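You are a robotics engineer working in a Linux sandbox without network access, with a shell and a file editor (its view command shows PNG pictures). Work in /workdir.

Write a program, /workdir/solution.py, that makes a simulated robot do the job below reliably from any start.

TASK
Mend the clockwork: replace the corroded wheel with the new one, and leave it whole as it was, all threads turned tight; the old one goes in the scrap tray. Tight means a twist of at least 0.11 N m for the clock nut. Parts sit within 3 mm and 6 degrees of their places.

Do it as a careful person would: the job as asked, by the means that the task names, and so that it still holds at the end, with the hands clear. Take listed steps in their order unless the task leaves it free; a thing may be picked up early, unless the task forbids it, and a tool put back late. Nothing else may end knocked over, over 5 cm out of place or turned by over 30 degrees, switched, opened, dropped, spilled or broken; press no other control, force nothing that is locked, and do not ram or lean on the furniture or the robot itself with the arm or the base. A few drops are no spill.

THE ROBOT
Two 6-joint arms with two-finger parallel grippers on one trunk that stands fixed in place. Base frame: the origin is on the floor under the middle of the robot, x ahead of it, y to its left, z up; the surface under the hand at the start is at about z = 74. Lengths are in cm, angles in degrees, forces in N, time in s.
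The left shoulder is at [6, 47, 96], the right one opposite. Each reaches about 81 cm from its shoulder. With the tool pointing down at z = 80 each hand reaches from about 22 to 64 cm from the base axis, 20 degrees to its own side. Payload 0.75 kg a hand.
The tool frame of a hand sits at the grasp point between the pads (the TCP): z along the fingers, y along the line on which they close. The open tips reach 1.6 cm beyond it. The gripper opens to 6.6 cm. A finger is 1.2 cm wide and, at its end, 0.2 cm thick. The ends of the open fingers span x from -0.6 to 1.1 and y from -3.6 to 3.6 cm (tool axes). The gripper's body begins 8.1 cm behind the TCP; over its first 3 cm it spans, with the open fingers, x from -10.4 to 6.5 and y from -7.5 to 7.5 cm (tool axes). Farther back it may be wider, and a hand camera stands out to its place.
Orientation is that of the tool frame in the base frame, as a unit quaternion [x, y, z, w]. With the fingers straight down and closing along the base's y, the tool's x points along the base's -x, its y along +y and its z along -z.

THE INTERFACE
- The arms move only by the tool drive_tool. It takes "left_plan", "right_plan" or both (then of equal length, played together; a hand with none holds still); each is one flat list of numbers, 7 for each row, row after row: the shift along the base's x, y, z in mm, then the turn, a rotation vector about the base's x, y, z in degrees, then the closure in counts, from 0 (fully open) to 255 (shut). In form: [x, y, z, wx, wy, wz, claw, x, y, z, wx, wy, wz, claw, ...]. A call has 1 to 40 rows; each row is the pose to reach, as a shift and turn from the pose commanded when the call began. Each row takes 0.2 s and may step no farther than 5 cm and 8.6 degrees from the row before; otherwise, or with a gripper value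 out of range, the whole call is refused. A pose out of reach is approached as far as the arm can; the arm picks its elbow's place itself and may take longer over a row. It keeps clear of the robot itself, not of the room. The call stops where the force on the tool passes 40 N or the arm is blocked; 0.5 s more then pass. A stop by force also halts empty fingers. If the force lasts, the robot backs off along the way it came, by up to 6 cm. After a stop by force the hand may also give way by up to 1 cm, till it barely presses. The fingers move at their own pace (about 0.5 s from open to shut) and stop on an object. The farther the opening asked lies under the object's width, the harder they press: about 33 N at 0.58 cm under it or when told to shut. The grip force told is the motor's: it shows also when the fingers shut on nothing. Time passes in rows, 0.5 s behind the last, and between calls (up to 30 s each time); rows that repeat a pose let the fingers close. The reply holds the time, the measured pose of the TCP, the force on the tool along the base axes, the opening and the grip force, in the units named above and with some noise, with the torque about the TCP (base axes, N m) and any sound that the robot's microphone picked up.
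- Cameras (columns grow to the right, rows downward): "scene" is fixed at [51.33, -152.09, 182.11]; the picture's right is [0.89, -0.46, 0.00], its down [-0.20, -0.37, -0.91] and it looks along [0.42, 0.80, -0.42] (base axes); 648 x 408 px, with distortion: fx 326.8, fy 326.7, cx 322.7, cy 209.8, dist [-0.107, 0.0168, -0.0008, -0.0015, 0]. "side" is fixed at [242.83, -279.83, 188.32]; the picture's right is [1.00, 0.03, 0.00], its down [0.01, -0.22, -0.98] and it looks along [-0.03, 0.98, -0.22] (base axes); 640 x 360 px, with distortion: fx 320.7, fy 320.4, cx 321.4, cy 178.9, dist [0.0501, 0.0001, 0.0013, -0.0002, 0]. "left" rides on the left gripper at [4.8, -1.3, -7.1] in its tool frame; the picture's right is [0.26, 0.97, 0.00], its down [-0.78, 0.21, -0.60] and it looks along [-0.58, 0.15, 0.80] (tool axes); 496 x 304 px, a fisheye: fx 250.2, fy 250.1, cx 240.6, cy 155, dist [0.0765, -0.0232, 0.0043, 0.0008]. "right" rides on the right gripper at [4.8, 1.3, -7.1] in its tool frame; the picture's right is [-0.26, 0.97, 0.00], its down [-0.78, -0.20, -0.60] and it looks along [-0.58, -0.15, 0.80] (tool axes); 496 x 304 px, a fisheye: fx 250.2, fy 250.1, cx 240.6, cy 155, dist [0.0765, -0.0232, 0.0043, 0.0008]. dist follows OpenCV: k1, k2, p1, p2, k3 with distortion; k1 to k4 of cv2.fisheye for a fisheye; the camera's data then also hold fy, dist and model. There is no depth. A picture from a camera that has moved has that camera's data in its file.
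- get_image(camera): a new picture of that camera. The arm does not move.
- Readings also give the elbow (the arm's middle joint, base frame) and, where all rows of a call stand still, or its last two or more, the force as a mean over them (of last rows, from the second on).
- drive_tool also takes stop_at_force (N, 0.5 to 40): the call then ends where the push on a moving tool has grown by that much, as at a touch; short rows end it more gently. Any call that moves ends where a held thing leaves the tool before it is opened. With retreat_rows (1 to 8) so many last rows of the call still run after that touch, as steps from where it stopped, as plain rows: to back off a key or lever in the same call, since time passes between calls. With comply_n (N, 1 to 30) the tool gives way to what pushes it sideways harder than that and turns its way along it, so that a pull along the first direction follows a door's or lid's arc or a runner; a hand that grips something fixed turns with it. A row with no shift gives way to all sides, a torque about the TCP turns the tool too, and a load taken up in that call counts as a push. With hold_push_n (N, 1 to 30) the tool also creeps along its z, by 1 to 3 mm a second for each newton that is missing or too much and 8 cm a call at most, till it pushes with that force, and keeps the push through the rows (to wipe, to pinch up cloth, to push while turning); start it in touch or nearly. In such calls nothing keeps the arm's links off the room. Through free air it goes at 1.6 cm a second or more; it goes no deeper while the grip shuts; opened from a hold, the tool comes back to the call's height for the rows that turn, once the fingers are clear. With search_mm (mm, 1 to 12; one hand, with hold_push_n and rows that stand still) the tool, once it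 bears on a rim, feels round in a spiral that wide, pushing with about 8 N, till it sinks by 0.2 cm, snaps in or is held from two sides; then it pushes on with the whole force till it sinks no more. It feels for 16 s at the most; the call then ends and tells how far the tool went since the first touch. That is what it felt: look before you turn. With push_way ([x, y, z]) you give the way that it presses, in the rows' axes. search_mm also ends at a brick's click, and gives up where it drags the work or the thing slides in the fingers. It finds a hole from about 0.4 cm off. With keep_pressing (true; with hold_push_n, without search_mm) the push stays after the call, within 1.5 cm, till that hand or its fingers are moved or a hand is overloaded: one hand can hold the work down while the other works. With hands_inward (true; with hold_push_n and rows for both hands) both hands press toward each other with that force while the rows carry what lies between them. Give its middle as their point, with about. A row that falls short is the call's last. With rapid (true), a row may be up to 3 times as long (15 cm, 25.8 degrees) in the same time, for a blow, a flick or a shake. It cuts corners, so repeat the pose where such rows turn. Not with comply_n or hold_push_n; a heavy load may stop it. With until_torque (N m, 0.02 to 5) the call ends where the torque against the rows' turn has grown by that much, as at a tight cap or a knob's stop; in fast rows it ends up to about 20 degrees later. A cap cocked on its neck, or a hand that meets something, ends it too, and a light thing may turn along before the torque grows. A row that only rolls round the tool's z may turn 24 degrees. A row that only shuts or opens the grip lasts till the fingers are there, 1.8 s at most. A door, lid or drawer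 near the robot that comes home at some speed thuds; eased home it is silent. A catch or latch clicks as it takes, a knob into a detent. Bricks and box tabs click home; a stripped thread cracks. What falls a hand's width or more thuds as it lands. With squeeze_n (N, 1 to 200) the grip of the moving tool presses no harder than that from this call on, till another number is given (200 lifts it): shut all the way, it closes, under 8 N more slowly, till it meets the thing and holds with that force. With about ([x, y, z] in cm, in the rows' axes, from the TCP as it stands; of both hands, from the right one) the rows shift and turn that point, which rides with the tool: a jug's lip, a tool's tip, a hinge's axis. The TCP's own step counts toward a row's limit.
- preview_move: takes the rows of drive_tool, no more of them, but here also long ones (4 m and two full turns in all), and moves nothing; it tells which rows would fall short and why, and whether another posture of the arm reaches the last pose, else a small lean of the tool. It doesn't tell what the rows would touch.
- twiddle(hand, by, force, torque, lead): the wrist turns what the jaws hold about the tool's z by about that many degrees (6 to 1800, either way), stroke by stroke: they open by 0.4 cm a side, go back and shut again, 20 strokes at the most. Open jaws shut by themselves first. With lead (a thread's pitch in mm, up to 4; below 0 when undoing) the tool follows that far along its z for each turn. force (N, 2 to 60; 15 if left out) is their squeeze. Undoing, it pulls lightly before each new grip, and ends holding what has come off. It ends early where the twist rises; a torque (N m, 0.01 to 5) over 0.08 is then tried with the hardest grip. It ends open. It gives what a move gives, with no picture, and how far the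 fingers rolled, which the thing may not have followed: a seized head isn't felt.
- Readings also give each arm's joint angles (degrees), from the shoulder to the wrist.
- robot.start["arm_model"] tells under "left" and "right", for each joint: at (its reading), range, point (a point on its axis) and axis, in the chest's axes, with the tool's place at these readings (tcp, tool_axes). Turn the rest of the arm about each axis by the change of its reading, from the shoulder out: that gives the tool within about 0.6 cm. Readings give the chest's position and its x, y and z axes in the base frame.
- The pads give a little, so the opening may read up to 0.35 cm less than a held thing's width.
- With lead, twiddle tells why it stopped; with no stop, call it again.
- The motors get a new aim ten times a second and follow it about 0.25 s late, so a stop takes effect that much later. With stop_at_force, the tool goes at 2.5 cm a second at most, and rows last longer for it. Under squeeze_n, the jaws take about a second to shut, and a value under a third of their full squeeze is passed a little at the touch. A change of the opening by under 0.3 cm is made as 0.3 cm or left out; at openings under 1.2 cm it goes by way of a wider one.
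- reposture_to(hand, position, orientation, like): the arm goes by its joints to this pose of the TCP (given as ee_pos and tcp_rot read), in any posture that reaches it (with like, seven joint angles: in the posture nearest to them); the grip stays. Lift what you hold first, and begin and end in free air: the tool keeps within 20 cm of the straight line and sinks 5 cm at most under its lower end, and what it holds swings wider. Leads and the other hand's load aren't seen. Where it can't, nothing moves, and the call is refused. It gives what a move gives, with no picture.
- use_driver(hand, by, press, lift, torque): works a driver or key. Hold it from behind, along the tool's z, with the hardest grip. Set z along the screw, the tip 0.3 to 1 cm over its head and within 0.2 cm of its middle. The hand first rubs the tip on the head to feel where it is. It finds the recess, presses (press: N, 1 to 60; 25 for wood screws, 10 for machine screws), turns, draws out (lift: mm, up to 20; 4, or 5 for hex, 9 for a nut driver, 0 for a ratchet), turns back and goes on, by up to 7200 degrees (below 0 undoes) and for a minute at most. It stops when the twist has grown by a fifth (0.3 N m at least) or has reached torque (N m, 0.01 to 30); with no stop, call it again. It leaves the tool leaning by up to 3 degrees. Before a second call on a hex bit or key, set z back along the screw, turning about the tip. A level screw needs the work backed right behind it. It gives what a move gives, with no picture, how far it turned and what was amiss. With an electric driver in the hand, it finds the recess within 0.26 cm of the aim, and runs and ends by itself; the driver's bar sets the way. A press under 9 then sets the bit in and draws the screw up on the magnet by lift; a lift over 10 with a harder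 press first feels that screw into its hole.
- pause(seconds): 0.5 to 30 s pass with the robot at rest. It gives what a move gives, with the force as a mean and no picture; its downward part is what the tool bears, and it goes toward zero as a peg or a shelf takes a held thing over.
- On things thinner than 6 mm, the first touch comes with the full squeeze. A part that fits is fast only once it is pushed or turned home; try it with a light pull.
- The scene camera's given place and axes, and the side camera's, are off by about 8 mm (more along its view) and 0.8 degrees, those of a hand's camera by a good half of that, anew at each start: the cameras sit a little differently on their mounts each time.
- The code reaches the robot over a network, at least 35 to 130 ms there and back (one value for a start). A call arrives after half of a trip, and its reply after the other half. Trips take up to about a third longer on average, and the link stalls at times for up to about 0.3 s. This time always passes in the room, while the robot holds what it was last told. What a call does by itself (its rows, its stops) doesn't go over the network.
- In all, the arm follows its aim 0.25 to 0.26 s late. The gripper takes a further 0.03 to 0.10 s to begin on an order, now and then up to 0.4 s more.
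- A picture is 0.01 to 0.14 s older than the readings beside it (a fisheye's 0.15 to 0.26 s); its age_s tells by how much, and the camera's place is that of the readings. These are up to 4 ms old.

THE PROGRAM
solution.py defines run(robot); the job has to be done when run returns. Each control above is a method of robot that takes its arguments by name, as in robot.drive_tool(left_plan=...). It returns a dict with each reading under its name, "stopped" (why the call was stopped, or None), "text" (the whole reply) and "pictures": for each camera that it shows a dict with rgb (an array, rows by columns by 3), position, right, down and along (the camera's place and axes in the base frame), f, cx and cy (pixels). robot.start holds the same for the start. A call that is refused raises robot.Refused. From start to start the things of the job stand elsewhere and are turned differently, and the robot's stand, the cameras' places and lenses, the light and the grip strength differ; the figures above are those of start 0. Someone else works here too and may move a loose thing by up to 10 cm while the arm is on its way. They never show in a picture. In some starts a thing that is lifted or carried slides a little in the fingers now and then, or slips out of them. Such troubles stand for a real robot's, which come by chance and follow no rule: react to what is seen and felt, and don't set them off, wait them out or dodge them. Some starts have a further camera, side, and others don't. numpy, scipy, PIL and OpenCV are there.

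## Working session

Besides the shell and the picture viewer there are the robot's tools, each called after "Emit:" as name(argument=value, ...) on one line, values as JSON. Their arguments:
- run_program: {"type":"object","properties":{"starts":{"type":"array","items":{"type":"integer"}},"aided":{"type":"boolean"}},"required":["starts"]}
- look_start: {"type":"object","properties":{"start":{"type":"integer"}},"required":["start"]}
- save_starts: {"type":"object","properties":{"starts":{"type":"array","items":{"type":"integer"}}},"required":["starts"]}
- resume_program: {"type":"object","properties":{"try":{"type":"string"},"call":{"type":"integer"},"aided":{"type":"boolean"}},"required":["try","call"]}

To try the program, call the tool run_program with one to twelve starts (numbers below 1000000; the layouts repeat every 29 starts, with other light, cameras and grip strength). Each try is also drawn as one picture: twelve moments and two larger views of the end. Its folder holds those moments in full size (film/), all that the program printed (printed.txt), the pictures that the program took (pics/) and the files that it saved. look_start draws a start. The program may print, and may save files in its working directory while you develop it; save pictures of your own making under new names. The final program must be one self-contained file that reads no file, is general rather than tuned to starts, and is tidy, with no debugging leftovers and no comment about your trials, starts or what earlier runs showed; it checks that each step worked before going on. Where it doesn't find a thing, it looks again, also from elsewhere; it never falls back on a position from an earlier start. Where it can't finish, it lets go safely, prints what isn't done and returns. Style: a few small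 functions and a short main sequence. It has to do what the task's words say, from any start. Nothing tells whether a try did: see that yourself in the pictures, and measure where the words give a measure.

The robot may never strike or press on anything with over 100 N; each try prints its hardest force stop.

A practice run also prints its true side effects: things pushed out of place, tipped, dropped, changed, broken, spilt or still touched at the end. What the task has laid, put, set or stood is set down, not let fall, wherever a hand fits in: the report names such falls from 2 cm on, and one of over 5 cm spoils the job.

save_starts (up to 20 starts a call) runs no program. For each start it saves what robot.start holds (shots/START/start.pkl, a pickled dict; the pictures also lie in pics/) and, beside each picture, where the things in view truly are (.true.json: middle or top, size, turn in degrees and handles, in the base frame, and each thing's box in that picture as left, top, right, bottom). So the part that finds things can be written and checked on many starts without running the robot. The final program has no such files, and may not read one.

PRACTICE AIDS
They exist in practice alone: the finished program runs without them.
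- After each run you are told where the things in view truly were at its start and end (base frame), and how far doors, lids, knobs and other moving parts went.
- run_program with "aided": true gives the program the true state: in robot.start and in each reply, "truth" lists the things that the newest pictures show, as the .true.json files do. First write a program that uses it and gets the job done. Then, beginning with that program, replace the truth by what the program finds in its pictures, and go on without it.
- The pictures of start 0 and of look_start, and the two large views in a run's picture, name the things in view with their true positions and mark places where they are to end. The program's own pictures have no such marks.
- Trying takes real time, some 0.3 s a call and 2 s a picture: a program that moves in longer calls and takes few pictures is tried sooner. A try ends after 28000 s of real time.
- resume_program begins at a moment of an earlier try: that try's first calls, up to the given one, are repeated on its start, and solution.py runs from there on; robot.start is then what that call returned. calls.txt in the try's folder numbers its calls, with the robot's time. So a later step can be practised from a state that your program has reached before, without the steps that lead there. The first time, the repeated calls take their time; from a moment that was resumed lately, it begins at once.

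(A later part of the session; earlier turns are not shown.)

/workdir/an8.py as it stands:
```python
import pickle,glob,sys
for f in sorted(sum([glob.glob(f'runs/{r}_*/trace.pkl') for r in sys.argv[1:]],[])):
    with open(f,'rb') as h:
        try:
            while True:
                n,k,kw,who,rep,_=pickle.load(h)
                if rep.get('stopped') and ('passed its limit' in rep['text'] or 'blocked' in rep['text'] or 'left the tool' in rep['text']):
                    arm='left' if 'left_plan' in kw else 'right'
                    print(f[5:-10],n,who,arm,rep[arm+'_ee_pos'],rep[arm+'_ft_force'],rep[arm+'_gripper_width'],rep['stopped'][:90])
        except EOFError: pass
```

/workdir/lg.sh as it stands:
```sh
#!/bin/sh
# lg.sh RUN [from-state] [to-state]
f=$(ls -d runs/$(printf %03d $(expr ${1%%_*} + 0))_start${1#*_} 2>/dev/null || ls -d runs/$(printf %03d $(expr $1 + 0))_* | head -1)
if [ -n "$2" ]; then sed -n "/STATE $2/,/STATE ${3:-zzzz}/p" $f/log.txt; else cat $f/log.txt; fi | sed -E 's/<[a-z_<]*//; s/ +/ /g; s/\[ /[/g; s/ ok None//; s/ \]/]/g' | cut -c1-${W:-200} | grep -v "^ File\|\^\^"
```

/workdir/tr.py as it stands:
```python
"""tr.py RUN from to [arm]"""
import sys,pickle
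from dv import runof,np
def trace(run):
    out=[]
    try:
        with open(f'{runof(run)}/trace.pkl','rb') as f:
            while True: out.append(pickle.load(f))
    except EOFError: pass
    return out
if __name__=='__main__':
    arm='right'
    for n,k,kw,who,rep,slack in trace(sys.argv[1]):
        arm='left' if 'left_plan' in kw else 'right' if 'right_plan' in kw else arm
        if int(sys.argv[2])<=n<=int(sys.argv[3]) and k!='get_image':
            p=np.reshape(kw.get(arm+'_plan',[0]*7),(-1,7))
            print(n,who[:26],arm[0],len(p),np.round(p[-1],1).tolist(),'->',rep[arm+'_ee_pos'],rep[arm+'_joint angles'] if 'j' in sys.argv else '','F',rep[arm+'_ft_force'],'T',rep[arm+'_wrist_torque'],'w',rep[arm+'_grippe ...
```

Emit:
run_program(starts=[68,69,70,71,72,73,74,75,76,77,80,84], aided=true)

```text
start 68: the program ran to its end; ended at 1260 s after 1050 calls; force stops 0; side effects: none; picture: runs/053_start68/film.png
truly, at the start (base frame, cm): clock movement middle [41.8, -4.5, 80.8], turned -121.0 degrees; hour wheel middle [41.8, -4.5, 83.3], turned -121.0 degrees; new wheel middle [42.1, 30.4, 74.9], turned 42.0 degrees; dial ring middle [42.4, -4.8, 83.2], turned -121.0 degrees; minute hand middle [44.6, -6.2, 85.8], turned -121.0 degrees; hour hand middle [43.8, -5.7, 84.7], turned -121.0 degrees; clock nut middle [41.8, -4.5, 87.1], turned -121.0 degrees; corroded wheel middle [40.8, -0.4, 81.7], turned -121.0 degrees; scrap tray top [47.0, -46.0, 74.4], turned -90.0 degrees; scrap tray middle [47.0, -46.0, 75.2], turned -90.0 degrees; leaflet middle [69.0, -32.3, 87.3], turned -87.0 degrees
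truly, at the end (base frame, cm): clock movement middle [41.8, -4.5, 80.8], turned -121.0 degrees; hour wheel middle [41.8, -4.5, 83.3], turned -119.0 degrees; new wheel middle [40.8, -0.4, 81.7], turned -4.0 degrees; dial ring middle [42.4, -4.8, 83.2], turned -121.0 degrees; minute hand middle [44.6, -6.3, 85.8], turned -123.0 degrees; hour hand middle [43.8, -5.7, 84.7], turned -121.0 degrees; clock nut middle [41.8, -4.5, 87.1], turned -150.0 degrees; corroded wheel middle [47.2, -45.9, 75.3], turned 136.0 degrees; scrap tray top [47.0, -46.0, 74.4], turned -90.0 degrees; scrap tray middle [47.0, -46.0, 75.2], turned -90.0 degrees
done rest  calls 1050 pics 90 real 1599

start 69: the program ran to its end; ended at 1134 s after 940 calls; force stops 0; side effects: none; picture: runs/053_start69/film.png
truly, at the start (base frame, cm): clock movement middle [41.2, -10.9, 80.8], turned -55.0 degrees; hour wheel middle [41.2, -10.9, 83.3], turned -55.0 degrees; new wheel middle [43.0, 11.4, 74.9], turned -27.0 degrees; dial ring middle [41.7, -10.5, 83.2], turned -55.0 degrees; minute hand middle [43.9, -9.0, 85.8], turned -55.0 degrees; hour hand middle [43.1, -9.6, 84.7], turned -55.0 degrees; clock nut middle [41.2, -10.9, 87.1], turned -55.0 degrees; corroded wheel middle [37.1, -10.2, 81.7], turned -55.0 degrees; scrap tray top [47.0, -51.0, 74.4], turned -90.0 degrees; leaflet middle [69.1, 9.5, 87.3], turned 90.0 degrees
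truly, at the end (base frame, cm): clock movement middle [41.2, -10.9, 80.8], turned -55.0 degrees; hour wheel middle [41.2, -10.9, 83.3], turned -45.0 degrees; new wheel middle [37.1, -10.2, 81.7], turned -112.0 degrees; dial ring middle [41.8, -10.5, 83.2], turned -55.0 degrees; minute hand middle [43.9, -9.1, 85.8], turned -56.0 degrees; hour hand middle [43.1, -9.6, 84.7], turned -55.0 degrees; clock nut middle [41.2, -10.9, 87.1], turned -112.0 degrees; corroded wheel middle [47.4, -50.8, 75.3], turned -131.0 degrees; scrap tray top [47.0, -51.0, 74.4], turned -90.0 degrees; scrap tray middle [47.0, -51.0, 75.2], turned -90.0 degrees
done rest  calls 940 pics 82 real 1404

start 70: the program ran to its end; ended at 1492 s after 1160 calls; force stops 0; side effects: none; picture: runs/053_start70/film.png
truly, at the start (base frame, cm): clock movement middle [47.6, 6.0, 80.8], turned -98.0 degrees; hour wheel middle [47.6, 6.0, 83.3], turned -98.0 degrees; new wheel middle [55.7, 41.3, 74.9], turned 128.0 degrees; dial ring middle [48.2, 5.9, 83.2], turned -98.0 degrees; corroded wheel middle [45.0, 9.4, 81.7], turned -98.0 degrees; scrap tray top [57.0, -31.0, 74.4], turned -90.0 degrees; scrap tray middle [57.0, -31.0, 75.2], turned -90.0 degrees
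truly, at the end (base frame, cm): clock movement middle [47.5, 6.0, 80.8], turned -98.0 degrees; hour wheel middle [47.6, 6.0, 83.3], turned -100.0 degrees; new wheel middle [45.1, 9.4, 81.7], turned 74.0 degrees; dial ring middle [48.2, 5.9, 83.2], turned -98.0 degrees; minute hand middle [50.8, 5.5, 85.8], turned -98.0 degrees; hour hand middle [49.8, 5.6, 84.7], turned -100.0 degrees; clock nut middle [47.5, 6.0, 87.1], turned -97.0 degrees; corroded wheel middle [57.0, -31.1, 75.3], turned -26.0 degrees; scrap tray top [57.0, -31.0, 74.4], turned -90.0 degrees; scrap tray middle [57.0, -31.0, 75.2], turned -90.0 degrees
done rest  calls 1160 pics 107 real 1729

start 71: the program ran to its end; ended at 1261 s after 1129 calls; force stops 0; side effects: none; picture: runs/053_start71/film.png
truly, at the start (base frame, cm): clock movement middle [47.4, -9.6, 80.8], turned -112.0 degrees; hour wheel middle [47.4, -9.6, 83.3], turned -112.0 degrees; new wheel middle [56.4, 26.1, 74.9], turned -9.0 degrees; dial ring middle [48.0, -9.9, 83.2], turned -112.0 degrees; minute hand middle [50.4, -10.9, 85.8], turned -112.0 degrees; hour hand middle [49.5, -10.5, 84.7], turned -112.0 degrees; clock nut middle [47.4, -9.6, 87.1], turned -112.0 degrees; corroded wheel middle [45.8, -5.8, 81.7], turned -112.0 degrees; scrap tray top [52.0, -46.0, 74.4], turned -90.0 degrees; scrap tray middle [52.0, -46.0, 75.2], turned -90.0 degrees; leaflet middle [70.3, -47.0, 87.3], turned -89.0 degrees
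truly, at the end (base frame, cm): clock movement middle [47.4, -9.7, 80.8], turned -112.0 degrees; hour wheel middle [47.4, -9.7, 83.3], turned -121.0 degrees; new wheel middle [45.7, -5.8, 81.7], turned -105.0 degrees; dial ring middle [48.0, -9.9, 83.2], turned -112.0 degrees; minute hand middle [50.4, -11.0, 85.8], turned -114.0 degrees; hour hand middle [49.6, -10.4, 84.7], turned -110.0 degrees; clock nut middle [47.4, -9.7, 87.1], turned -41.0 degrees; corroded wheel middle [52.0, -46.0, 75.3], turned -150.0 degrees; scrap tray top [52.0, -46.0, 74.4], turned -90.0 degrees; scrap tray middle [52.0, -46.0, 75.2], turned -90.0 degrees
done rest  calls 1129 pics 87 real 1543

start 72: the program ran to its end; ended at 1396 s after 1197 calls; force stops 0; side effects: none; picture: runs/053_start72/film.png
truly, at the start (base frame, cm): clock movement middle [41.1, -1.9, 80.8], turned -89.0 degrees; hour wheel middle [41.1, -1.9, 83.3], turned -89.0 degrees; new wheel middle [50.9, 19.9, 74.9], turned -102.0 degrees; dial ring middle [41.8, -1.9, 83.2], turned -89.0 degrees; minute hand middle [44.4, -1.8, 85.8], turned -89.0 degrees; hour hand middle [43.4, -1.9, 84.7], turned -89.0 degrees; clock nut middle [41.1, -1.9, 87.1], turned -89.0 degrees; corroded wheel middle [38.0, 1.0, 81.7], turned -89.0 degrees; scrap tray top [43.7, -24.1, 74.4], turned -33.0 degrees; scrap tray middle [43.7, -24.1, 75.2], turned -33.0 degrees
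truly, at the end (base frame, cm): clock movement middle [41.1, -1.9, 80.8], turned -89.0 degrees; hour wheel middle [41.1, -1.9, 83.3], turned -80.0 degrees; new wheel middle [38.1, 1.0, 81.7], turned -5.0 degrees; dial ring middle [41.8, -1.9, 83.2], turned -88.0 degrees; minute hand middle [44.4, -1.9, 85.8], turned -90.0 degrees; hour hand middle [43.4, -1.8, 84.7], turned -88.0 degrees; clock nut middle [41.1, -1.9, 87.1], turned -114.0 degrees; corroded wheel middle [43.8, -24.3, 75.3], turned 167.0 degrees; scrap tray top [43.7, -24.1, 74.4], turned -33.0 degrees; scrap tray middle [43.7, -24.1, 75.2], turned -33.0 degrees; leaflet middle [66.8, -45.2, 87.3], turned -92.0 degrees
done rest  calls 1197 pics 96 real 1716

start 73: the program ran to its end; ended at 1150 s after 971 calls; force stops 0; side effects: none; picture: runs/053_start73/film.png
truly, at the start (base frame, cm): clock movement middle [38.9, 0.6, 80.8], turned -96.0 degrees; hour wheel middle [38.9, 0.6, 83.3], turned -96.0 degrees; new wheel middle [56.7, 13.2, 74.9], turned 162.0 degrees; dial ring middle [39.6, 0.5, 83.2], turned -96.0 degrees; minute hand middle [42.2, 0.3, 85.8], turned -96.0 degrees; hour hand middle [41.2, 0.4, 84.7], turned -96.0 degrees; clock nut middle [38.9, 0.6, 87.1], turned -96.0 degrees; corroded wheel middle [36.2, 3.8, 81.7], turned -96.0 degrees; scrap tray top [52.0, -46.0, 74.4], turned -90.0 degrees
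truly, at the end (base frame, cm): clock movement middle [38.9, 0.6, 80.8], turned -96.0 degrees; hour wheel middle [38.9, 0.6, 83.3], turned -100.0 degrees; new wheel middle [36.3, 3.8, 81.7], turned -114.0 degrees; dial ring middle [39.6, 0.5, 83.2], turned -96.0 degrees; minute hand middle [42.2, 0.1, 85.8], turned -98.0 degrees; hour hand middle [41.2, 0.3, 84.7], turned -97.0 degrees; clock nut middle [38.9, 0.6, 87.1], turned -101.0 degrees; corroded wheel middle [51.9, -46.0, 75.3], turned 124.0 degrees; scrap tray top [52.0, -46.0, 74.4], turned -90.0 degrees; scrap tray middle [52.0, -46.0, 75.2], turned -90.0 degrees
done rest  calls 971 pics 76 real 1403

start 74: the program ran to its end; ended at 1080 s after 876 calls; force stops 0; side effects: none; picture: runs/053_start74/film.png
truly, at the start (base frame, cm): clock movement middle [43.6, -2.8, 80.8], turned -71.0 degrees; hour wheel middle [43.6, -2.8, 83.3], turned -71.0 degrees; new wheel middle [52.4, 20.5, 74.9], turned 108.0 degrees; dial ring middle [44.2, -2.6, 83.2], turned -71.0 degrees; minute hand middle [46.7, -1.7, 85.8], turned -71.0 degrees; hour hand middle [45.8, -2.0, 84.7], turned -71.0 degrees; clock nut middle [43.6, -2.8, 87.1], turned -71.0 degrees; corroded wheel middle [39.8, -1.0, 81.7], turned -71.0 degrees; scrap tray top [52.0, -36.0, 74.4], turned -90.0 degrees; scrap tray middle [52.0, -36.0, 75.2], turned -90.0 degrees
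truly, at the end (base frame, cm): clock movement middle [43.5, -3.0, 80.8], turned -71.0 degrees; hour wheel middle [43.5, -2.9, 83.3], turned -75.0 degrees; new wheel middle [39.7, -1.1, 81.7], turned 157.0 degrees; dial ring middle [44.1, -2.7, 83.2], turned -71.0 degrees; minute hand middle [46.6, -1.9, 85.8], turned -71.0 degrees; hour hand middle [45.7, -2.2, 84.7], turned -71.0 degrees; clock nut middle [43.5, -3.0, 87.1], turned -9.0 degrees; corroded wheel middle [52.2, -36.1, 75.3], turned 46.0 degrees; scrap tray top [52.0, -36.0, 74.4], turned -90.0 degrees; scrap tray middle [52.0, -36.0, 75.2], turned -90.0 degrees
truly, parts that move: wool winder cone turns from 0 (shut) to 360 (open) degrees: 0 at the start, 0 to 0 on the way, 0 at the end
done rest  calls 876 pics 74 real 1411

start 75: the program ran to its end; ended at 448 s after 274 calls; force stops 0; side effects: none; picture: runs/053_start75/film.png
truly, at the start (base frame, cm): clock movement middle [46.5, 9.7, 80.8], turned -116.0 degrees; hour wheel middle [46.5, 9.7, 83.3], turned -116.0 degrees; new wheel middle [35.8, 32.6, 74.9], turned 149.0 degrees; dial ring middle [47.1, 9.4, 83.2], turned -116.0 degrees; minute hand middle [49.5, 8.2, 85.8], turned -116.0 degrees; hour hand middle [48.6, 8.6, 84.7], turned -116.0 degrees; clock nut middle [46.5, 9.7, 87.1], turned -116.0 degrees; corroded wheel middle [45.1, 13.6, 81.7], turned -116.0 degrees; scrap tray top [52.0, -36.0, 74.4], turned -90.0 degrees
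truly, at the end (base frame, cm): clock movement middle [46.5, 9.6, 80.8], turned -116.0 degrees; hour wheel middle [46.5, 9.6, 83.3], turned -116.0 degrees; new wheel middle [35.8, 32.6, 74.9], turned 149.0 degrees; dial ring middle [47.1, 9.4, 83.2], turned -116.0 degrees; minute hand middle [49.4, 8.1, 85.8], turned -118.0 degrees; hour hand middle [48.6, 8.6, 84.7], turned -116.0 degrees; corroded wheel middle [45.1, 13.6, 81.7], turned -116.0 degrees; scrap tray top [52.0, -36.0, 74.4], turned -90.0 degrees; scrap tray middle [52.0, -36.0, 75.2], turned -90.0 degrees
done plan Trouble('the clock nut was not found') calls 274 pics 51 real 495

start 76: the program ran to its end; ended at 1300 s after 1065 calls; force stops 0; side effects: none; picture: runs/053_start76/film.png
truly, at the start (base frame, cm): clock movement middle [42.7, -14.1, 80.8], turned -65.0 degrees; hour wheel middle [42.7, -14.1, 83.3], turned -65.0 degrees; new wheel middle [39.9, 6.8, 74.9], turned 134.0 degrees; dial ring middle [43.4, -13.8, 83.2], turned -65.0 degrees; minute hand middle [45.7, -12.7, 85.8], turned -65.0 degrees; hour hand middle [44.8, -13.1, 84.7], turned -65.0 degrees; clock nut middle [42.7, -14.1, 87.1], turned -65.0 degrees; corroded wheel middle [38.8, -12.7, 81.7], turned -65.0 degrees; scrap tray top [47.0, -41.0, 74.4], turned -90.0 degrees
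truly, at the end (base frame, cm): clock movement middle [42.7, -14.1, 80.8], turned -65.0 degrees; hour wheel middle [42.8, -14.1, 83.3], turned -64.0 degrees; new wheel middle [38.8, -12.7, 81.7], turned 40.0 degrees; dial ring middle [43.4, -13.8, 83.2], turned -65.0 degrees; minute hand middle [45.8, -12.8, 85.8], turned -67.0 degrees; hour hand middle [44.8, -13.0, 84.7], turned -62.0 degrees; clock nut middle [42.7, -14.1, 87.1], turned -55.0 degrees; corroded wheel middle [47.2, -41.4, 75.3], turned -30.0 degrees; scrap tray top [47.0, -41.0, 74.4], turned -90.0 degrees; scrap tray middle [47.0, -41.0, 75.2], turned -90.0 degrees
truly, parts that move: wool winder cone turns from 0 (shut) to 360 (open) degrees: 0 at the start, 0 to 0 on the way, 0 at the end
done rest  calls 1065 pics 87 real 1583

start 77: the program ran to its end; ended at 1099 s after 911 calls; force stops 1, the hardest at 40 N; side effects: dial ring is still touched; picture: runs/053_start77/film.png
truly, at the start (base frame, cm): clock movement middle [40.5, -9.2, 80.8], turned -86.0 degrees; hour wheel middle [40.5, -9.2, 83.3], turned -86.0 degrees; new wheel middle [40.4, 31.4, 74.9], turned 178.0 degrees; dial ring middle [41.2, -9.1, 83.2], turned -86.0 degrees; minute hand middle [43.8, -8.9, 85.8], turned -86.0 degrees; hour hand middle [42.8, -9.0, 84.7], turned -86.0 degrees; clock nut middle [40.5, -9.2, 87.1], turned -86.0 degrees; corroded wheel middle [37.4, -6.4, 81.7], turned -86.0 degrees; scrap tray top [47.0, -46.0, 74.4], turned -90.0 degrees
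truly, at the end (base frame, cm): clock movement middle [40.5, -9.2, 80.8], turned -86.0 degrees; hour wheel middle [40.5, -9.1, 83.3], turned -81.0 degrees; new wheel middle [37.4, -6.4, 81.7], turned 167.0 degrees; dial ring middle [43.9, 16.3, 86.5], turned -174.0 degrees; corroded wheel middle [47.0, -46.3, 75.3], turned -135.0 degrees; leaflet middle [69.1, 14.5, 87.3], turned 90.0 degrees
done on_hour_wheel Trouble('the right arm was stopped on its way') calls 911 pics 86 real 1340

start 80: the program ran to its end; ended at 586 s after 479 calls; force stops 0; side effects: dial ring is still touched; picture: runs/053_start80/film.png
truly, at the start (base frame, cm): clock movement middle [48.0, 6.4, 80.8], turned -76.0 degrees; hour wheel middle [48.0, 6.4, 83.3], turned -76.0 degrees; new wheel middle [46.8, 33.2, 74.9], turned 125.0 degrees; dial ring middle [48.7, 6.6, 83.2], turned -76.0 degrees; hour hand middle [50.3, 7.0, 84.7], turned -76.0 degrees; clock nut middle [48.0, 6.4, 87.1], turned -76.0 degrees; corroded wheel middle [44.5, 8.6, 81.7], turned -76.0 degrees; scrap tray top [59.6, -16.9, 74.4], turned 174.0 degrees
truly, at the end (base frame, cm): clock movement middle [48.0, 6.4, 80.8], turned -76.0 degrees; hour wheel middle [48.0, 6.4, 83.3], turned -76.0 degrees; new wheel middle [46.8, 33.2, 74.9], turned 125.0 degrees; dial ring middle [46.1, -22.1, 94.2], turned -78.0 degrees; minute hand middle [53.3, 24.8, 74.5], turned -101.0 degrees; hour hand middle [37.8, 22.8, 74.5], turned -134.0 degrees; clock nut middle [45.2, 25.6, 74.7], turned 7.0 degrees; corroded wheel middle [44.5, 8.6, 81.7], turned -76.0 degrees; scrap tray top [59.6, -16.9, 74.4], turned 174.0 degrees; scrap tray middle [59.6, -16.9, 75.2], turned 174.0 degrees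; leaflet middle [80.5, -36.8, 87.3], turned -90.0 degrees
done off_hour_hand Refused('row 1 steps farther than a row can; nothing moved') calls 478 pics 33 real 685

start 84: the program ran to its end; ended at 1340 s after 1021 calls; force stops 0; side effects: none; picture: runs/053_start84/film.png
truly, at the start (base frame, cm): clock movement middle [47.0, -5.9, 80.8], turned -106.0 degrees; hour wheel middle [47.0, -5.9, 83.3], turned -106.0 degrees; new wheel middle [53.4, 34.7, 74.9], turned -32.0 degrees; dial ring middle [47.7, -6.1, 83.2], turned -106.0 degrees; minute hand middle [50.2, -6.8, 85.8], turned -106.0 degrees; hour hand middle [49.3, -6.5, 84.7], turned -106.0 degrees; clock nut middle [47.0, -5.9, 87.1], turned -106.0 degrees; corroded wheel middle [45.0, -2.2, 81.7], turned -106.0 degrees; scrap tray top [57.0, -31.0, 74.4], turned -90.0 degrees
truly, at the end (base frame, cm): clock movement middle [47.0, -5.9, 80.8], turned -106.0 degrees; hour wheel middle [47.0, -5.9, 83.3], turned -118.0 degrees; new wheel middle [45.0, -2.2, 81.7], turned -75.0 degrees; dial ring middle [47.7, -6.1, 83.2], turned -106.0 degrees; minute hand middle [50.2, -6.9, 85.8], turned -107.0 degrees; hour hand middle [49.2, -6.6, 84.7], turned -108.0 degrees; clock nut middle [47.0, -5.9, 87.1], turned -134.0 degrees; corroded wheel middle [57.4, -31.0, 75.3], turned 152.0 degrees; scrap tray top [57.0, -31.0, 74.4], turned -90.0 degrees; scrap tray middle [57.0, -31.0, 75.2], turned -90.0 degrees
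truly, parts that move: wool winder cone turns from 0 (shut) to 360 (open) degrees: 0 at the start, 0 to 0 on the way, 0 at the end
done rest  calls 1021 pics 89 real 1657
```

```bash
cd /workdir; W=230 ./lg.sh 53_75 plan | grep -v "^ \[.*search\|servo" | tail -50
```

```text
 roll 330 -> q6 164.4 at [46.49 10.15 88.64] F [7.8, -6.3, 0.6] T [0.02, 0.08, 0.01] 3.49
 grip grab 2.01 32.9 N at [46.5 10.28 88.64] F [1.5, -0.3, 0.4]
 roll -329 -> q6 -164.3 at [46.49 10.14 88.93] F [4.1, -1.3, -0.7] T [-0.09, -0.06, -0.04] 2.01
 >> drive_tool stopped in row 1 (left hand): the held thing left the tool; the commanded pose is now the measured one
 truth clock movement [46.5, 9.6, 80.8] yaw -26 tilt 0 z [74.0, 87.6]
 truth minute hand [49.6, 8.4, 85.8] yaw -23 tilt 1 z [85.2, 86.4]
 truth clock nut [46.5, 9.6, 87.6] yaw 187 tilt 0 z [86.8, 88.3]
 [25] fit see_clock share 0.95 at [46.51 10.23 73.95] yaw -24.6 tilt 0.0 moved [0.04 -0.02 -0.05 0.04 0.01 0.09]
 slide reach 6 calls left 0.01 err [0.02 -0.04 -0.01 -1.05 -0.95 -0.01] z/F 0.00/0 -0.29/1 -0.61/0 -0.74/1 -1.00/0 -1.18/1
 grip grab 2.08 32.8 N at [46.7 10.06 88.8] F [5.7, -3.9, 1.7]
 truth minute hand [49.5, 8.3, 85.8] yaw -23 tilt 1 z [85.2, 86.4]
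 truth clock nut [46.5, 9.6, 87.6] yaw 188 tilt 0 z [86.8, 88.3]
 [26] fit see_clock share 0.93 at [46.44 10.27 73.95] yaw -24.6 tilt 0.1 moved [-0.07 0.03 -0.05 0.04 0.05 0.01]
 roll 169 -> q6 164.2 at [46.74 10.15 88.28] F [3.8, -3.1, 0.8] T [0.06, 0.04, 0.04] 3.58
 grip grab 2.0 32.7 N at [46.45 10.28 88.95] F [-0.8, 2.2, 0.7]
 >> drive_tool stopped in row 15 (left hand): the held thing left the tool; the commanded pose is now the measured one
 truth hour wheel [46.5, 9.6, 83.3] yaw -26 tilt 0 z [81.5, 85.1]
 truth minute hand [49.4, 8.0, 85.8] yaw -29 tilt 1 z [85.2, 86.4]
 truth clock nut [50.9, 10.9, 81.6] yaw 65 tilt 90 z [80.3, 83.0]
 [27] fit see_clock share 0.89 at [46.51 10.25 73.93] yaw -24.6 tilt 0.1 moved [0.07 -0.02 -0.07 0.03 0.06 -0.]
 slide reach 4 calls left -0.12 err [-0.03 -0.04 0.12 -0.75 -0.41 0.2] z/F 0.00/1 -0.37/0 -0.40/-1 -0.79/1
 grip grab 0.43 33.0 N at [46.73 10.06 88.67] F [3.6, -3.8, 1.3]
 [28] HUNT clock nut False [46.39 9.68 87.49] yaw 65 tilt 2 truth [50.9, 10.9, 81.6] yaw 65 tilt 90 z [80.3, 83.0]
 [31] HUNT clock nut False [46.39 9.68 87.49] yaw 65 tilt 2 truth [50.9, 10.9, 81.6] yaw 65 tilt 90 z [80.3, 83.0]
 [34] HUNT clock nut False [46.39 9.68 87.49] yaw 65 tilt 2 truth [50.9, 10.9, 81.6] yaw 65 tilt 90 z [80.3, 83.0]
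 [37] HUNT clock nut False [46.39 9.68 87.49] yaw 65 tilt 2 truth [50.9, 10.9, 81.6] yaw 65 tilt 90 z [80.3, 83.0]
 [40] HUNT clock nut False [46.39 9.68 87.49] yaw 65 tilt 2 truth [50.9, 10.9, 81.6] yaw 65 tilt 90 z [80.3, 83.0]
 [46] fit settle share 0.53 at [70.55 -31.19 74.] yaw 0.0 tilt 0.0 moved [0.34 0.16 0. 0. -0. 0.]
Traceback (most recent call last):
job.Lost: the clock nut slipped out of the fingers

During handling of the above exception, another exception occurred:

Traceback (most recent call last):
job.Trouble: the clock nut was not found
```

```bash
cd /workdir && W=230 ./lg.sh 53_77 on_hour_wheel | grep -v "^ \[.*search\|servo" | tail -40; echo ------; W=230 ./lg.sh 53_80 off_hour_hand | tail -32; python3 an8.py 053
```

```text
 GAP dial ring [0.15 -0.21 2.15 -1.28 1.49 -0.24] HELD [-6.37 0.82 1.6 8.13 -9.55 82.25]
 truth dial ring [41.4, -8.9, 85.4] yaw 5 tilt 0 z [84.9, 85.9]
 [77] fit settle share 0.70 at [40.47 -8.99 84.8] yaw 4.9 tilt 1.5 moved [0.04 0.12 -0.04 0.85 0.99 0.95]
 [77] fit see_clock share 0.45 at [40.31 -9.13 74.03] yaw 4.1 tilt 0.0 moved [-0.02 0.04 0.03 -0.01 -0.01 -0.01]
 GAP dial ring [0.12 -0.06 2.09 0.2 0.03 -0.1] HELD [-6.37 0.82 1.6 8.13 -9.55 82.25]
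 slide mount 4 calls left 1.56 err [-0.14 -0.07 -1.56 -0.24 0.39 0.38] z/F 0.00/-1 -0.13/-1 -0.29/1 -0.30/9
 truth dial ring [41.4, -8.8, 84.6] yaw 5 tilt 1 z [84.0, 85.2]
 [78] fit settle share 0.74 at [40.49 -8.86 83.97] yaw 4.7 tilt 1.0 moved [0.04 0.12 -0.03 0.58 0.97 0.97]
 [78] fit see_clock share 0.30 at [40.29 -9.22 74.02] yaw 3.9 tilt 0.0 moved [-0.03 -0.06 0.02 -0. -0.01 -0.24]
 GAP dial ring [0.14 0.06 1.26 0.21 -0.4 -0.38] HELD [-6.37 0.82 1.6 8.13 -9.55 82.25]
 slide mount 11 calls left -0.03 err [0.26 0.41 -0.03 1.66 -1.43 0.64] z/F 0.00/-1 0.04/-2 0.04/-1 0.15/-3 0.25/-3 0.25/-3 0.31/-4 0.39/-5 0.51/-6 0.76/-5 0.98/-5
 truth dial ring [41.0, -9.3, 85.5] yaw 5 tilt 3 z [84.5, 86.5]
 [79] fit settle share 0.76 at [40.07 -9.34 84.87] yaw 4.4 tilt 2.8 moved [0.03 0.12 0.01 0.66 1.16 0.91]
 [79] fit see_clock share 0.49 at [40.25 -9.11 74.05] yaw 4.3 tilt 0.0 moved [-0.07 0.06 0.05 -0.01 -0.01 0.2]
 GAP dial ring [-0.29 -0.39 2.13 -1.56 1.55 -0.64] HELD [-6.37 0.82 1.6 8.13 -9.55 82.25]
 truth dial ring [36.2, -10.9, 100.9] yaw -81 tilt 12 z [98.5, 103.2]
 [80] fit settle share 1.00 at [35.96 -10.3 100.34] yaw -81.8 tilt 12.0 moved [0.09 -0.02 -0.09 -0.27 0.62 0.84]
 [80] fit settle share 0.97 at [35.95 -10.3 100.34] yaw -81.1 tilt 12.1 moved [0.02 -0. 0.02 0.07 0.06 -0.26]
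 truth dial ring [36.9, 6.9, 97.0] yaw -80 tilt 30 z [91.2, 102.9]
 [81] fit settle share 1.00 at [36.61 7.53 96.91] yaw -75.4 tilt 30.0 moved [0.01 0.02 -0.03 -0.18 0.03 0.07]
 truth dial ring [28.2, -2.8, 100.5] yaw -80 tilt 12 z [97.7, 103.2]
 [82] fit settle share 1.00 at [28. -2.16 100.03] yaw -81.2 tilt 11.2 moved [0. 0. -0.03 -0.13 -0.05 0.07]
 [82] fit settle share 0.99 at [27.99 -2.16 100.04] yaw -81.2 tilt 11.3 moved [0. -0. 0.02 0.11 0.04 -0.04]
 truth dial ring [43.9, -22.7, 101.1] yaw -80 tilt 12 z [98.7, 103.6]
 [83] fit settle share 1.00 at [43.73 -22.13 100.59] yaw -80.4 tilt 11.9 moved [0. 0. -0.03 -0.07 -0.19 0.06]
 [83] fit settle share 0.93 at [43.72 -22.13 100.6] yaw -80.5 tilt 12.0 moved [0.01 -0. 0.02 0.11 0.1 -0.14]
 >> drive_tool right hand out of reach, approached as far as the arm can: row 5 (row 5: joint 2 at its end (1 is at the shoulder); short by 1.2 cm and 5.0 degrees)
 >> drive_tool stopped in row 5 (right hand): the force on the tool passed its limit at 40 N (the readings are from after the stop); the commanded pose is now the measured one
Traceback (most recent call last):
job.Trouble: the right arm was stopped on its way
 truth dial ring [44.0, 16.6, 80.4] yaw -84 tilt 52 z [70.9, 89.9]
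 truth dial ring [43.9, 16.3, 86.5] yaw -84 tilt 52 z [77.1, 96.0]
------
 >> drive_tool left hand out of reach, approached as far as the arm can: row 1 (row 1: joint 2 at its end (1 is at the shoulder); short by 1.7 cm and 5.0 degrees)
 >> drive_tool left hand out of reach, approached as far as the arm can: row 1 (row 1: joint 2 at its end (1 is at the shoulder); short by 1.7 cm and 7.0 degrees)
 >> drive_tool left hand out of reach, approached as far as the arm can: row 1 (row 1: joint 2 at its end (1 is at the shoulder); short by 1.8 cm and 6.0 degrees)
 >> drive_tool left hand out of reach, approached as far as the arm can: row 1 (row 1: joint 2 at its end (1 is at the shoulder); short by 1.8 cm and 4.0 degrees)
 >> drive_tool left hand out of reach, approached as far as the arm can: row 1 (row 1: joint 2 at its end (1 is at the shoulder); short by 1.8 cm and 6.0 degrees)
 >> drive_tool left hand out of reach, approached as far as the arm can: row 1 (row 1: joint 2 at its end (1 is at the shoulder); short by 1.8 cm and 6.0 degrees)
 >> drive_tool left hand out of reach, approached as far as the arm can: row 1 (row 1: joint 2 at its end (1 is at the shoulder); short by 1.9 cm and 7.0 degrees)
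 >> drive_tool left hand out of reach, approached as far as the arm can: row 1 (row 1: joint 2 at its end (1 is at the shoulder); short by 1.8 cm and 7.0 degrees)
 >> drive_tool left hand out of reach, approached as far as the arm can: row 1 (row 1: joint 2 at its end (1 is at the shoulder); short by 1.8 cm and 7.0 degrees)
 >> drive_tool left hand out of reach, approached as far as the arm can: row 1 (row 1: joint 2 at its end (1 is at the shoulder); short by 1.8 cm and 5.0 degrees)
 >> drive_tool left hand out of reach, approached as far as the arm can: row 1 (row 1: joint 2 at its end (1 is at the shoulder); short by 1.8 cm and 6.0 degrees)
 >> drive_tool left hand out of reach, approached as far as the arm can: row 1 (row 1: joint 2 at its end (1 is at the shoulder); short by 1.8 cm and 6.0 degrees)
 >> drive_tool left hand out of reach, approached as far as the arm can: row 1 (row 1: joint 2 at its end (1 is at the shoulder); short by 1.8 cm and 7.0 degrees)
 >> drive_tool left hand out of reach, approached as far as the arm can: row 1 (row 1: joint 2 at its end (1 is at the shoulder); short by 1.9 cm and 8.0 degrees)
 >> drive_tool left hand out of reach, approached as far as the arm can: row 1 (row 1: joint 2 at its end (1 is at the shoulder); short by 1.8 cm and 7.0 degrees)
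 >> drive_tool left hand out of reach, approached as far as the arm can: row 1 (row 1: joint 2 at its end (1 is at the shoulder); short by 1.8 cm and 7.0 degrees)
Traceback (most recent call last):
Refused: row 1 steps farther than a row can; nothing moved
 truth dial ring [45.4, -22.5, 86.6] yaw 11 tilt 39 z [80.5, 92.8]
 truth dial ring [46.1, -22.1, 94.2] yaw 12 tilt 39 z [88.2, 100.3]
053_start70 512 drive<move<travel right [48.17, -22.1, 80.78] [0.2, 0.1, -0.5] 0.0 stopped in row 8 (right hand): the held thing left the tool; the commanded pose is now the
053_start70 560 drive<move<pick right [42.69, -17.04, 81.11] [-0.1, 0.0, -2.2] 0.0 stopped in row 4 (right hand): the held thing left the tool; the commanded pose is now the
053_start70 647 drive<move<pick left [55.92, 41.02, 80.99] [-0.4, 0.6, 0.9] 0.0 stopped in row 4 (left hand): the held thing left the tool; the commanded pose is now the 
053_start72 495 drive<move<travel left [37.62, 0.5, 90.87] [3.0, -5.3, 0.8] 0.0 stopped in row 3 (left hand): the held thing left the tool; the commanded pose is now the 
053_start75 136 drive<slide<unscrew left [46.3, 9.36, 90.45] [0.7, -1.5, 0.9] 0.0 stopped in row 1 (left hand): the held thing left the tool; the commanded pose is now the 
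053_start75 167 drive<roll<stroke left [46.32, 8.85, 90.08] [2.3, -1.4, 1.1] 0.0 stopped in row 15 (left hand): the held thing left the tool; the commanded pose is now the
053_start77 521 drive<move<travel right [33.26, -24.96, 81.8] [0.3, -0.4, -0.6] 0.0 stopped in row 6 (right hand): the held thing left the tool; the commanded pose is now the
053_start77 712 drive<move<travel right [35.76, 11.8, 103.26] [-4.2, -6.0, -1.9] 0.0 stopped in row 5 (right hand): the held thing left the tool; the commanded pose is now the
053_start77 908 drive<move<travel right [42.68, 19.6, 86.74] [1.4, 2.7, -1.9] 2.95 stopped in row 5 (right hand): the force on the tool passed its limit at 40 N (the reading
053_start84 615 drive<move<pick right [37.36, -35.84, 82.27] [-0.7, -0.2, -3.2] 0.0 stopped in row 4 (right hand): the held thing left the tool; the commanded pose is now the
```

```bash
cd /workdir && W=200 ./lg.sh 53_75 plan | grep -v "^ \[.*search" | head -48 | tail -32; python3 tr.py 53_75 133 141; python3 tr.py 53_75 163 170
```

```text
 grip grab 2.01 33.4 N at [46.45 10.32 88.5] F [-2.8, 3.7, -0.1]
 roll -330 -> q6 -164.2 at [46.49 10.26 88.59] F [0.2, -1.8, 4.8] T [-0.05, 0.15, -0.05] 1.99
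 roll 330 -> q6 164.7 at [46.56 10.28 88.64] F [-4.0, 3.7, -1.3] T [-0.03, -0.03, 0.04] 3.49
 servo stroke 0 calls err [-0.07 -0.06 -0.13 -1.08 -0.79 0.01]
 grip grab 2.01 33.2 N at [46.58 10.23 88.64] F [1.6, -2.5, 4.6]
 roll -330 -> q6 -164.5 at [46.53 10.13 88.67] F [3.9, -4.0, 5.2] T [0.04, 0.21, -0.05] 1.99
 roll 330 -> q6 164.3 at [46.64 10.2 88.57] F [-0.1, -0.4, 0.1] T [0.03, 0.05, 0.03] 3.49
 servo stroke 1 calls err [-0.03 0.1 0.01 -1.07 -0.76 -0.12]
 grip grab 2.02 33.4 N at [46.51 10.25 88.59] F [4.3, -1.3, -0.2]
 roll -329 -> q6 -164.8 at [46.49 10.21 88.65] F [3.1, -1.2, 0.3] T [-0.17, 0.1, -0.04] 1.99
 roll 330 -> q6 164.3 at [46.4 10.16 88.59] F [3.4, -3.0, -0.9] T [-0.07, -0.02, 0.04] 3.49
 servo stroke 0 calls err [0.1 0.06 0.06 -1.38 -1.05 0.01]
 grip grab 2.02 32.8 N at [46.51 10.27 88.58] F [3.9, -2.9, 0.3]
 roll -330 -> q6 -164.4 at [46.51 10.23 88.68] F [4.9, -3.9, -0.2] T [-0.11, 0.1, -0.02] 1.99
 roll 330 -> q6 164.4 at [46.49 10.15 88.64] F [7.8, -6.3, 0.6] T [0.02, 0.08, 0.01] 3.49
 servo stroke 0 calls err [0.01 0.07 0.09 -1.21 -0.86 0.01]
 grip grab 2.01 32.9 N at [46.5 10.28 88.64] F [1.5, -0.3, 0.4]
 roll -329 -> q6 -164.3 at [46.49 10.14 88.93] F [4.1, -1.3, -0.7] T [-0.09, -0.06, -0.04] 2.01
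 >> drive_tool stopped in row 1 (left hand): the held thing left the tool; the commanded pose is now the measured one
 truth clock movement [46.5, 9.6, 80.8] yaw -26 tilt 0 z [74.0, 87.6]
 truth minute hand [49.6, 8.4, 85.8] yaw -23 tilt 1 z [85.2, 86.4]
 truth clock nut [46.5, 9.6, 87.6] yaw 187 tilt 0 z [86.8, 88.3]
 [25] fit see_clock share 0.95 at [46.51 10.23 73.95] yaw -24.6 tilt 0.0 moved [0.04 -0.02 -0.05 0.04 0.01 0.09]
 servo take_hold 3 calls err [-0.04 0.02 -0.19 -0.98 -1.05 -0.99]
 slide reach 6 calls left 0.01 err [0.02 -0.04 -0.01 -1.05 -0.95 -0.01] z/F 0.00/0 -0.29/1 -0.61/0 -0.74/1 -1.00/0 -1.18/1
 servo reach 0 calls err [0.02 -0.04 -0.01 -1.05 -0.95 -0.01]
 grip grab 2.08 32.8 N at [46.7 10.06 88.8] F [5.7, -3.9, 1.7]
 truth minute hand [49.5, 8.3, 85.8] yaw -23 tilt 1 z [85.2, 86.4]
 truth clock nut [46.5, 9.6, 87.6] yaw 188 tilt 0 z [86.8, 88.3]
 [26] fit see_clock share 0.93 at [46.44 10.27 73.95] yaw -24.6 tilt 0.1 moved [-0.07 0.03 -0.05 0.04 0.05 0.01]
 roll 169 -> q6 164.2 at [46.74 10.15 88.28] F [3.8, -3.1, 0.8] T [0.06, 0.04, 0.04] 3.58
 servo stroke 3 calls err [0.06 0.01 -0.08 -1.1 -0.65 -0.1]
133 drive<slide<unscrew l 1 [-0.0, 0.0, 2.5, -0.0, 0.0, -0.0, 255.0] -> [46.23, 9.38, 90.02]  F [-2.9, 2.6, -1.1] T [-0.04, -0.04, -0.04] w 2.0 32.8 
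134 drive<slide<unscrew l 1 [-0.0, 0.0, 2.5, -0.0, 0.0, -0.0, 255.0] -> [46.2, 9.4, 90.11]  F [-1.9, 2.0, -1.4] T [-0.01, -0.06, -0.03] w 2.0 32.9 
135 drive<slide<unscrew l 1 [-0.0, 0.0, 2.5, -0.0, 0.0, -0.0, 255.0] -> [46.23, 9.39, 90.36]  F [-1.8, 1.8, -2.7] T [-0.03, -0.02, -0.03] w 2.11 0.1 
136 drive<slide<unscrew l 1 [-0.0, 0.0, 2.5, -0.0, 0.0, -0.0, 255.0] -> [46.3, 9.36, 90.45]  F [0.7, -1.5, 0.9] T [0.0, 0.06, 0.0] w 0.0 26.3 stopped in row 1 (left hand): 
137 drive<nudge<ease l 1 [-0.3, -0.4, 1.3, -0.0, -0.0, -0.0, 255.0] -> [46.26, 9.39, 90.46]  F [0.5, -0.7, 0.4] T [-0.02, -0.04, 0.01] w 0.0 25.5 
138 drive<grip<let_go l 3 [0.0, 0.0, 0.0, 0.0, 0.0, 0.0, 198.0] -> [46.27, 9.4, 90.46]  F [1.6, 0.3, 0.0] T [0.03, 0.03, -0.01] w 1.5 0.1 
139 drive<move<let_go l 3 [-0.6, 0.5, 44.1, -1.0, -1.1, -0.3, 198.0] -> [46.15, 9.54, 93.66]  F [1.5, -0.3, -2.8] T [0.0, -0.02, -0.06] w 1.5 0.1 
140 drive<move<travel l 3 [-0.5, 0.5, 2.5, 1.1, 1.2, -0.2, 198.0] -> [46.16, 9.49, 95.51]  F [-6.1, 5.7, -2.6] T [0.01, -0.05, 0.0] w 1.5 0.1 
141 drive<move<travel l 24 [2.9, -0.9, 10.6, -2.1, -12.3, -160.2, 198.0] -> [46.55, 9.11, 95.66]  F [6.3, -5.5, 1.4] T [0.04, 0.08, 0.02] w 1.5 0.1 
163 drive<nudge<servo l 1 [-3.0, -4.3, 13.4, -0.0, -0.0, -0.0, 122.0] -> [46.41, 9.38, 89.45]  F [-1.2, 1.8, -2.3] T [0.0, -0.05, -0.04] w 3.58 0.0 
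164 drive<nudge<servo l 1 [-2.6, 1.3, -6.0, -0.0, -0.0, -0.0, 122.0] -> [46.37, 9.29, 88.91]  F [6.8, -4.9, -0.3] T [0.04, -0.01, -0.05] w 3.58 0.1 
165 drive<nudge<servo l 1 [1.5, -1.3, 7.2, -0.0, -0.0, -0.0, 122.0] -> [46.27, 9.34, 89.32]  F [-0.8, 2.4, -1.8] T [-0.01, -0.09, -0.05] w 3.58 0.1 
166 drive<grip<grab l 3 [0.0, 0.0, 0.0, 0.0, 0.0, 0.0, 255.0] -> [46.32, 9.39, 89.39]  F [-0.8, 2.2, 0.7] T [0.03, -0.01, 0.08] w 2.0 32.7 
167 drive<roll<stroke l 18 [0.0, 0.0, 0.7, 0.6, 26.8, 327.8, 255.0] -> [46.32, 8.85, 90.08]  F [2.3, -1.4, 1.1] T [-0.04, 0.06, 0.05] w 0.0 25.9 stopped in row 15 (left hand):
168 drive<nudge<ease l 1 [0.0, 0.0, 1.0, -0.0, -0.0, -0.0, 255.0] -> [46.31, 8.87, 90.08]  F [-1.4, 0.0, -0.2] T [-0.07, 0.02, 0.07] w 0.0 25.9 
169 drive<grip<let_go l 3 [0.0, 0.0, 0.0, 0.0, 0.0, 0.0, 198.0] -> [46.32, 8.88, 90.08]  F [-0.4, -0.9, 0.0] T [-0.01, -0.02, 0.07] w 1.5 0.1 
170 drive<move<let_go l 3 [-1.4, 1.1, 29.9, -0.0, 0.0, -0.4, 198.0] -> [45.96, 9.17, 91.77]  F [0.9, -0.1, -2.6] T [0.01, -0.06, 0.06] w 1.5 0.0 
```

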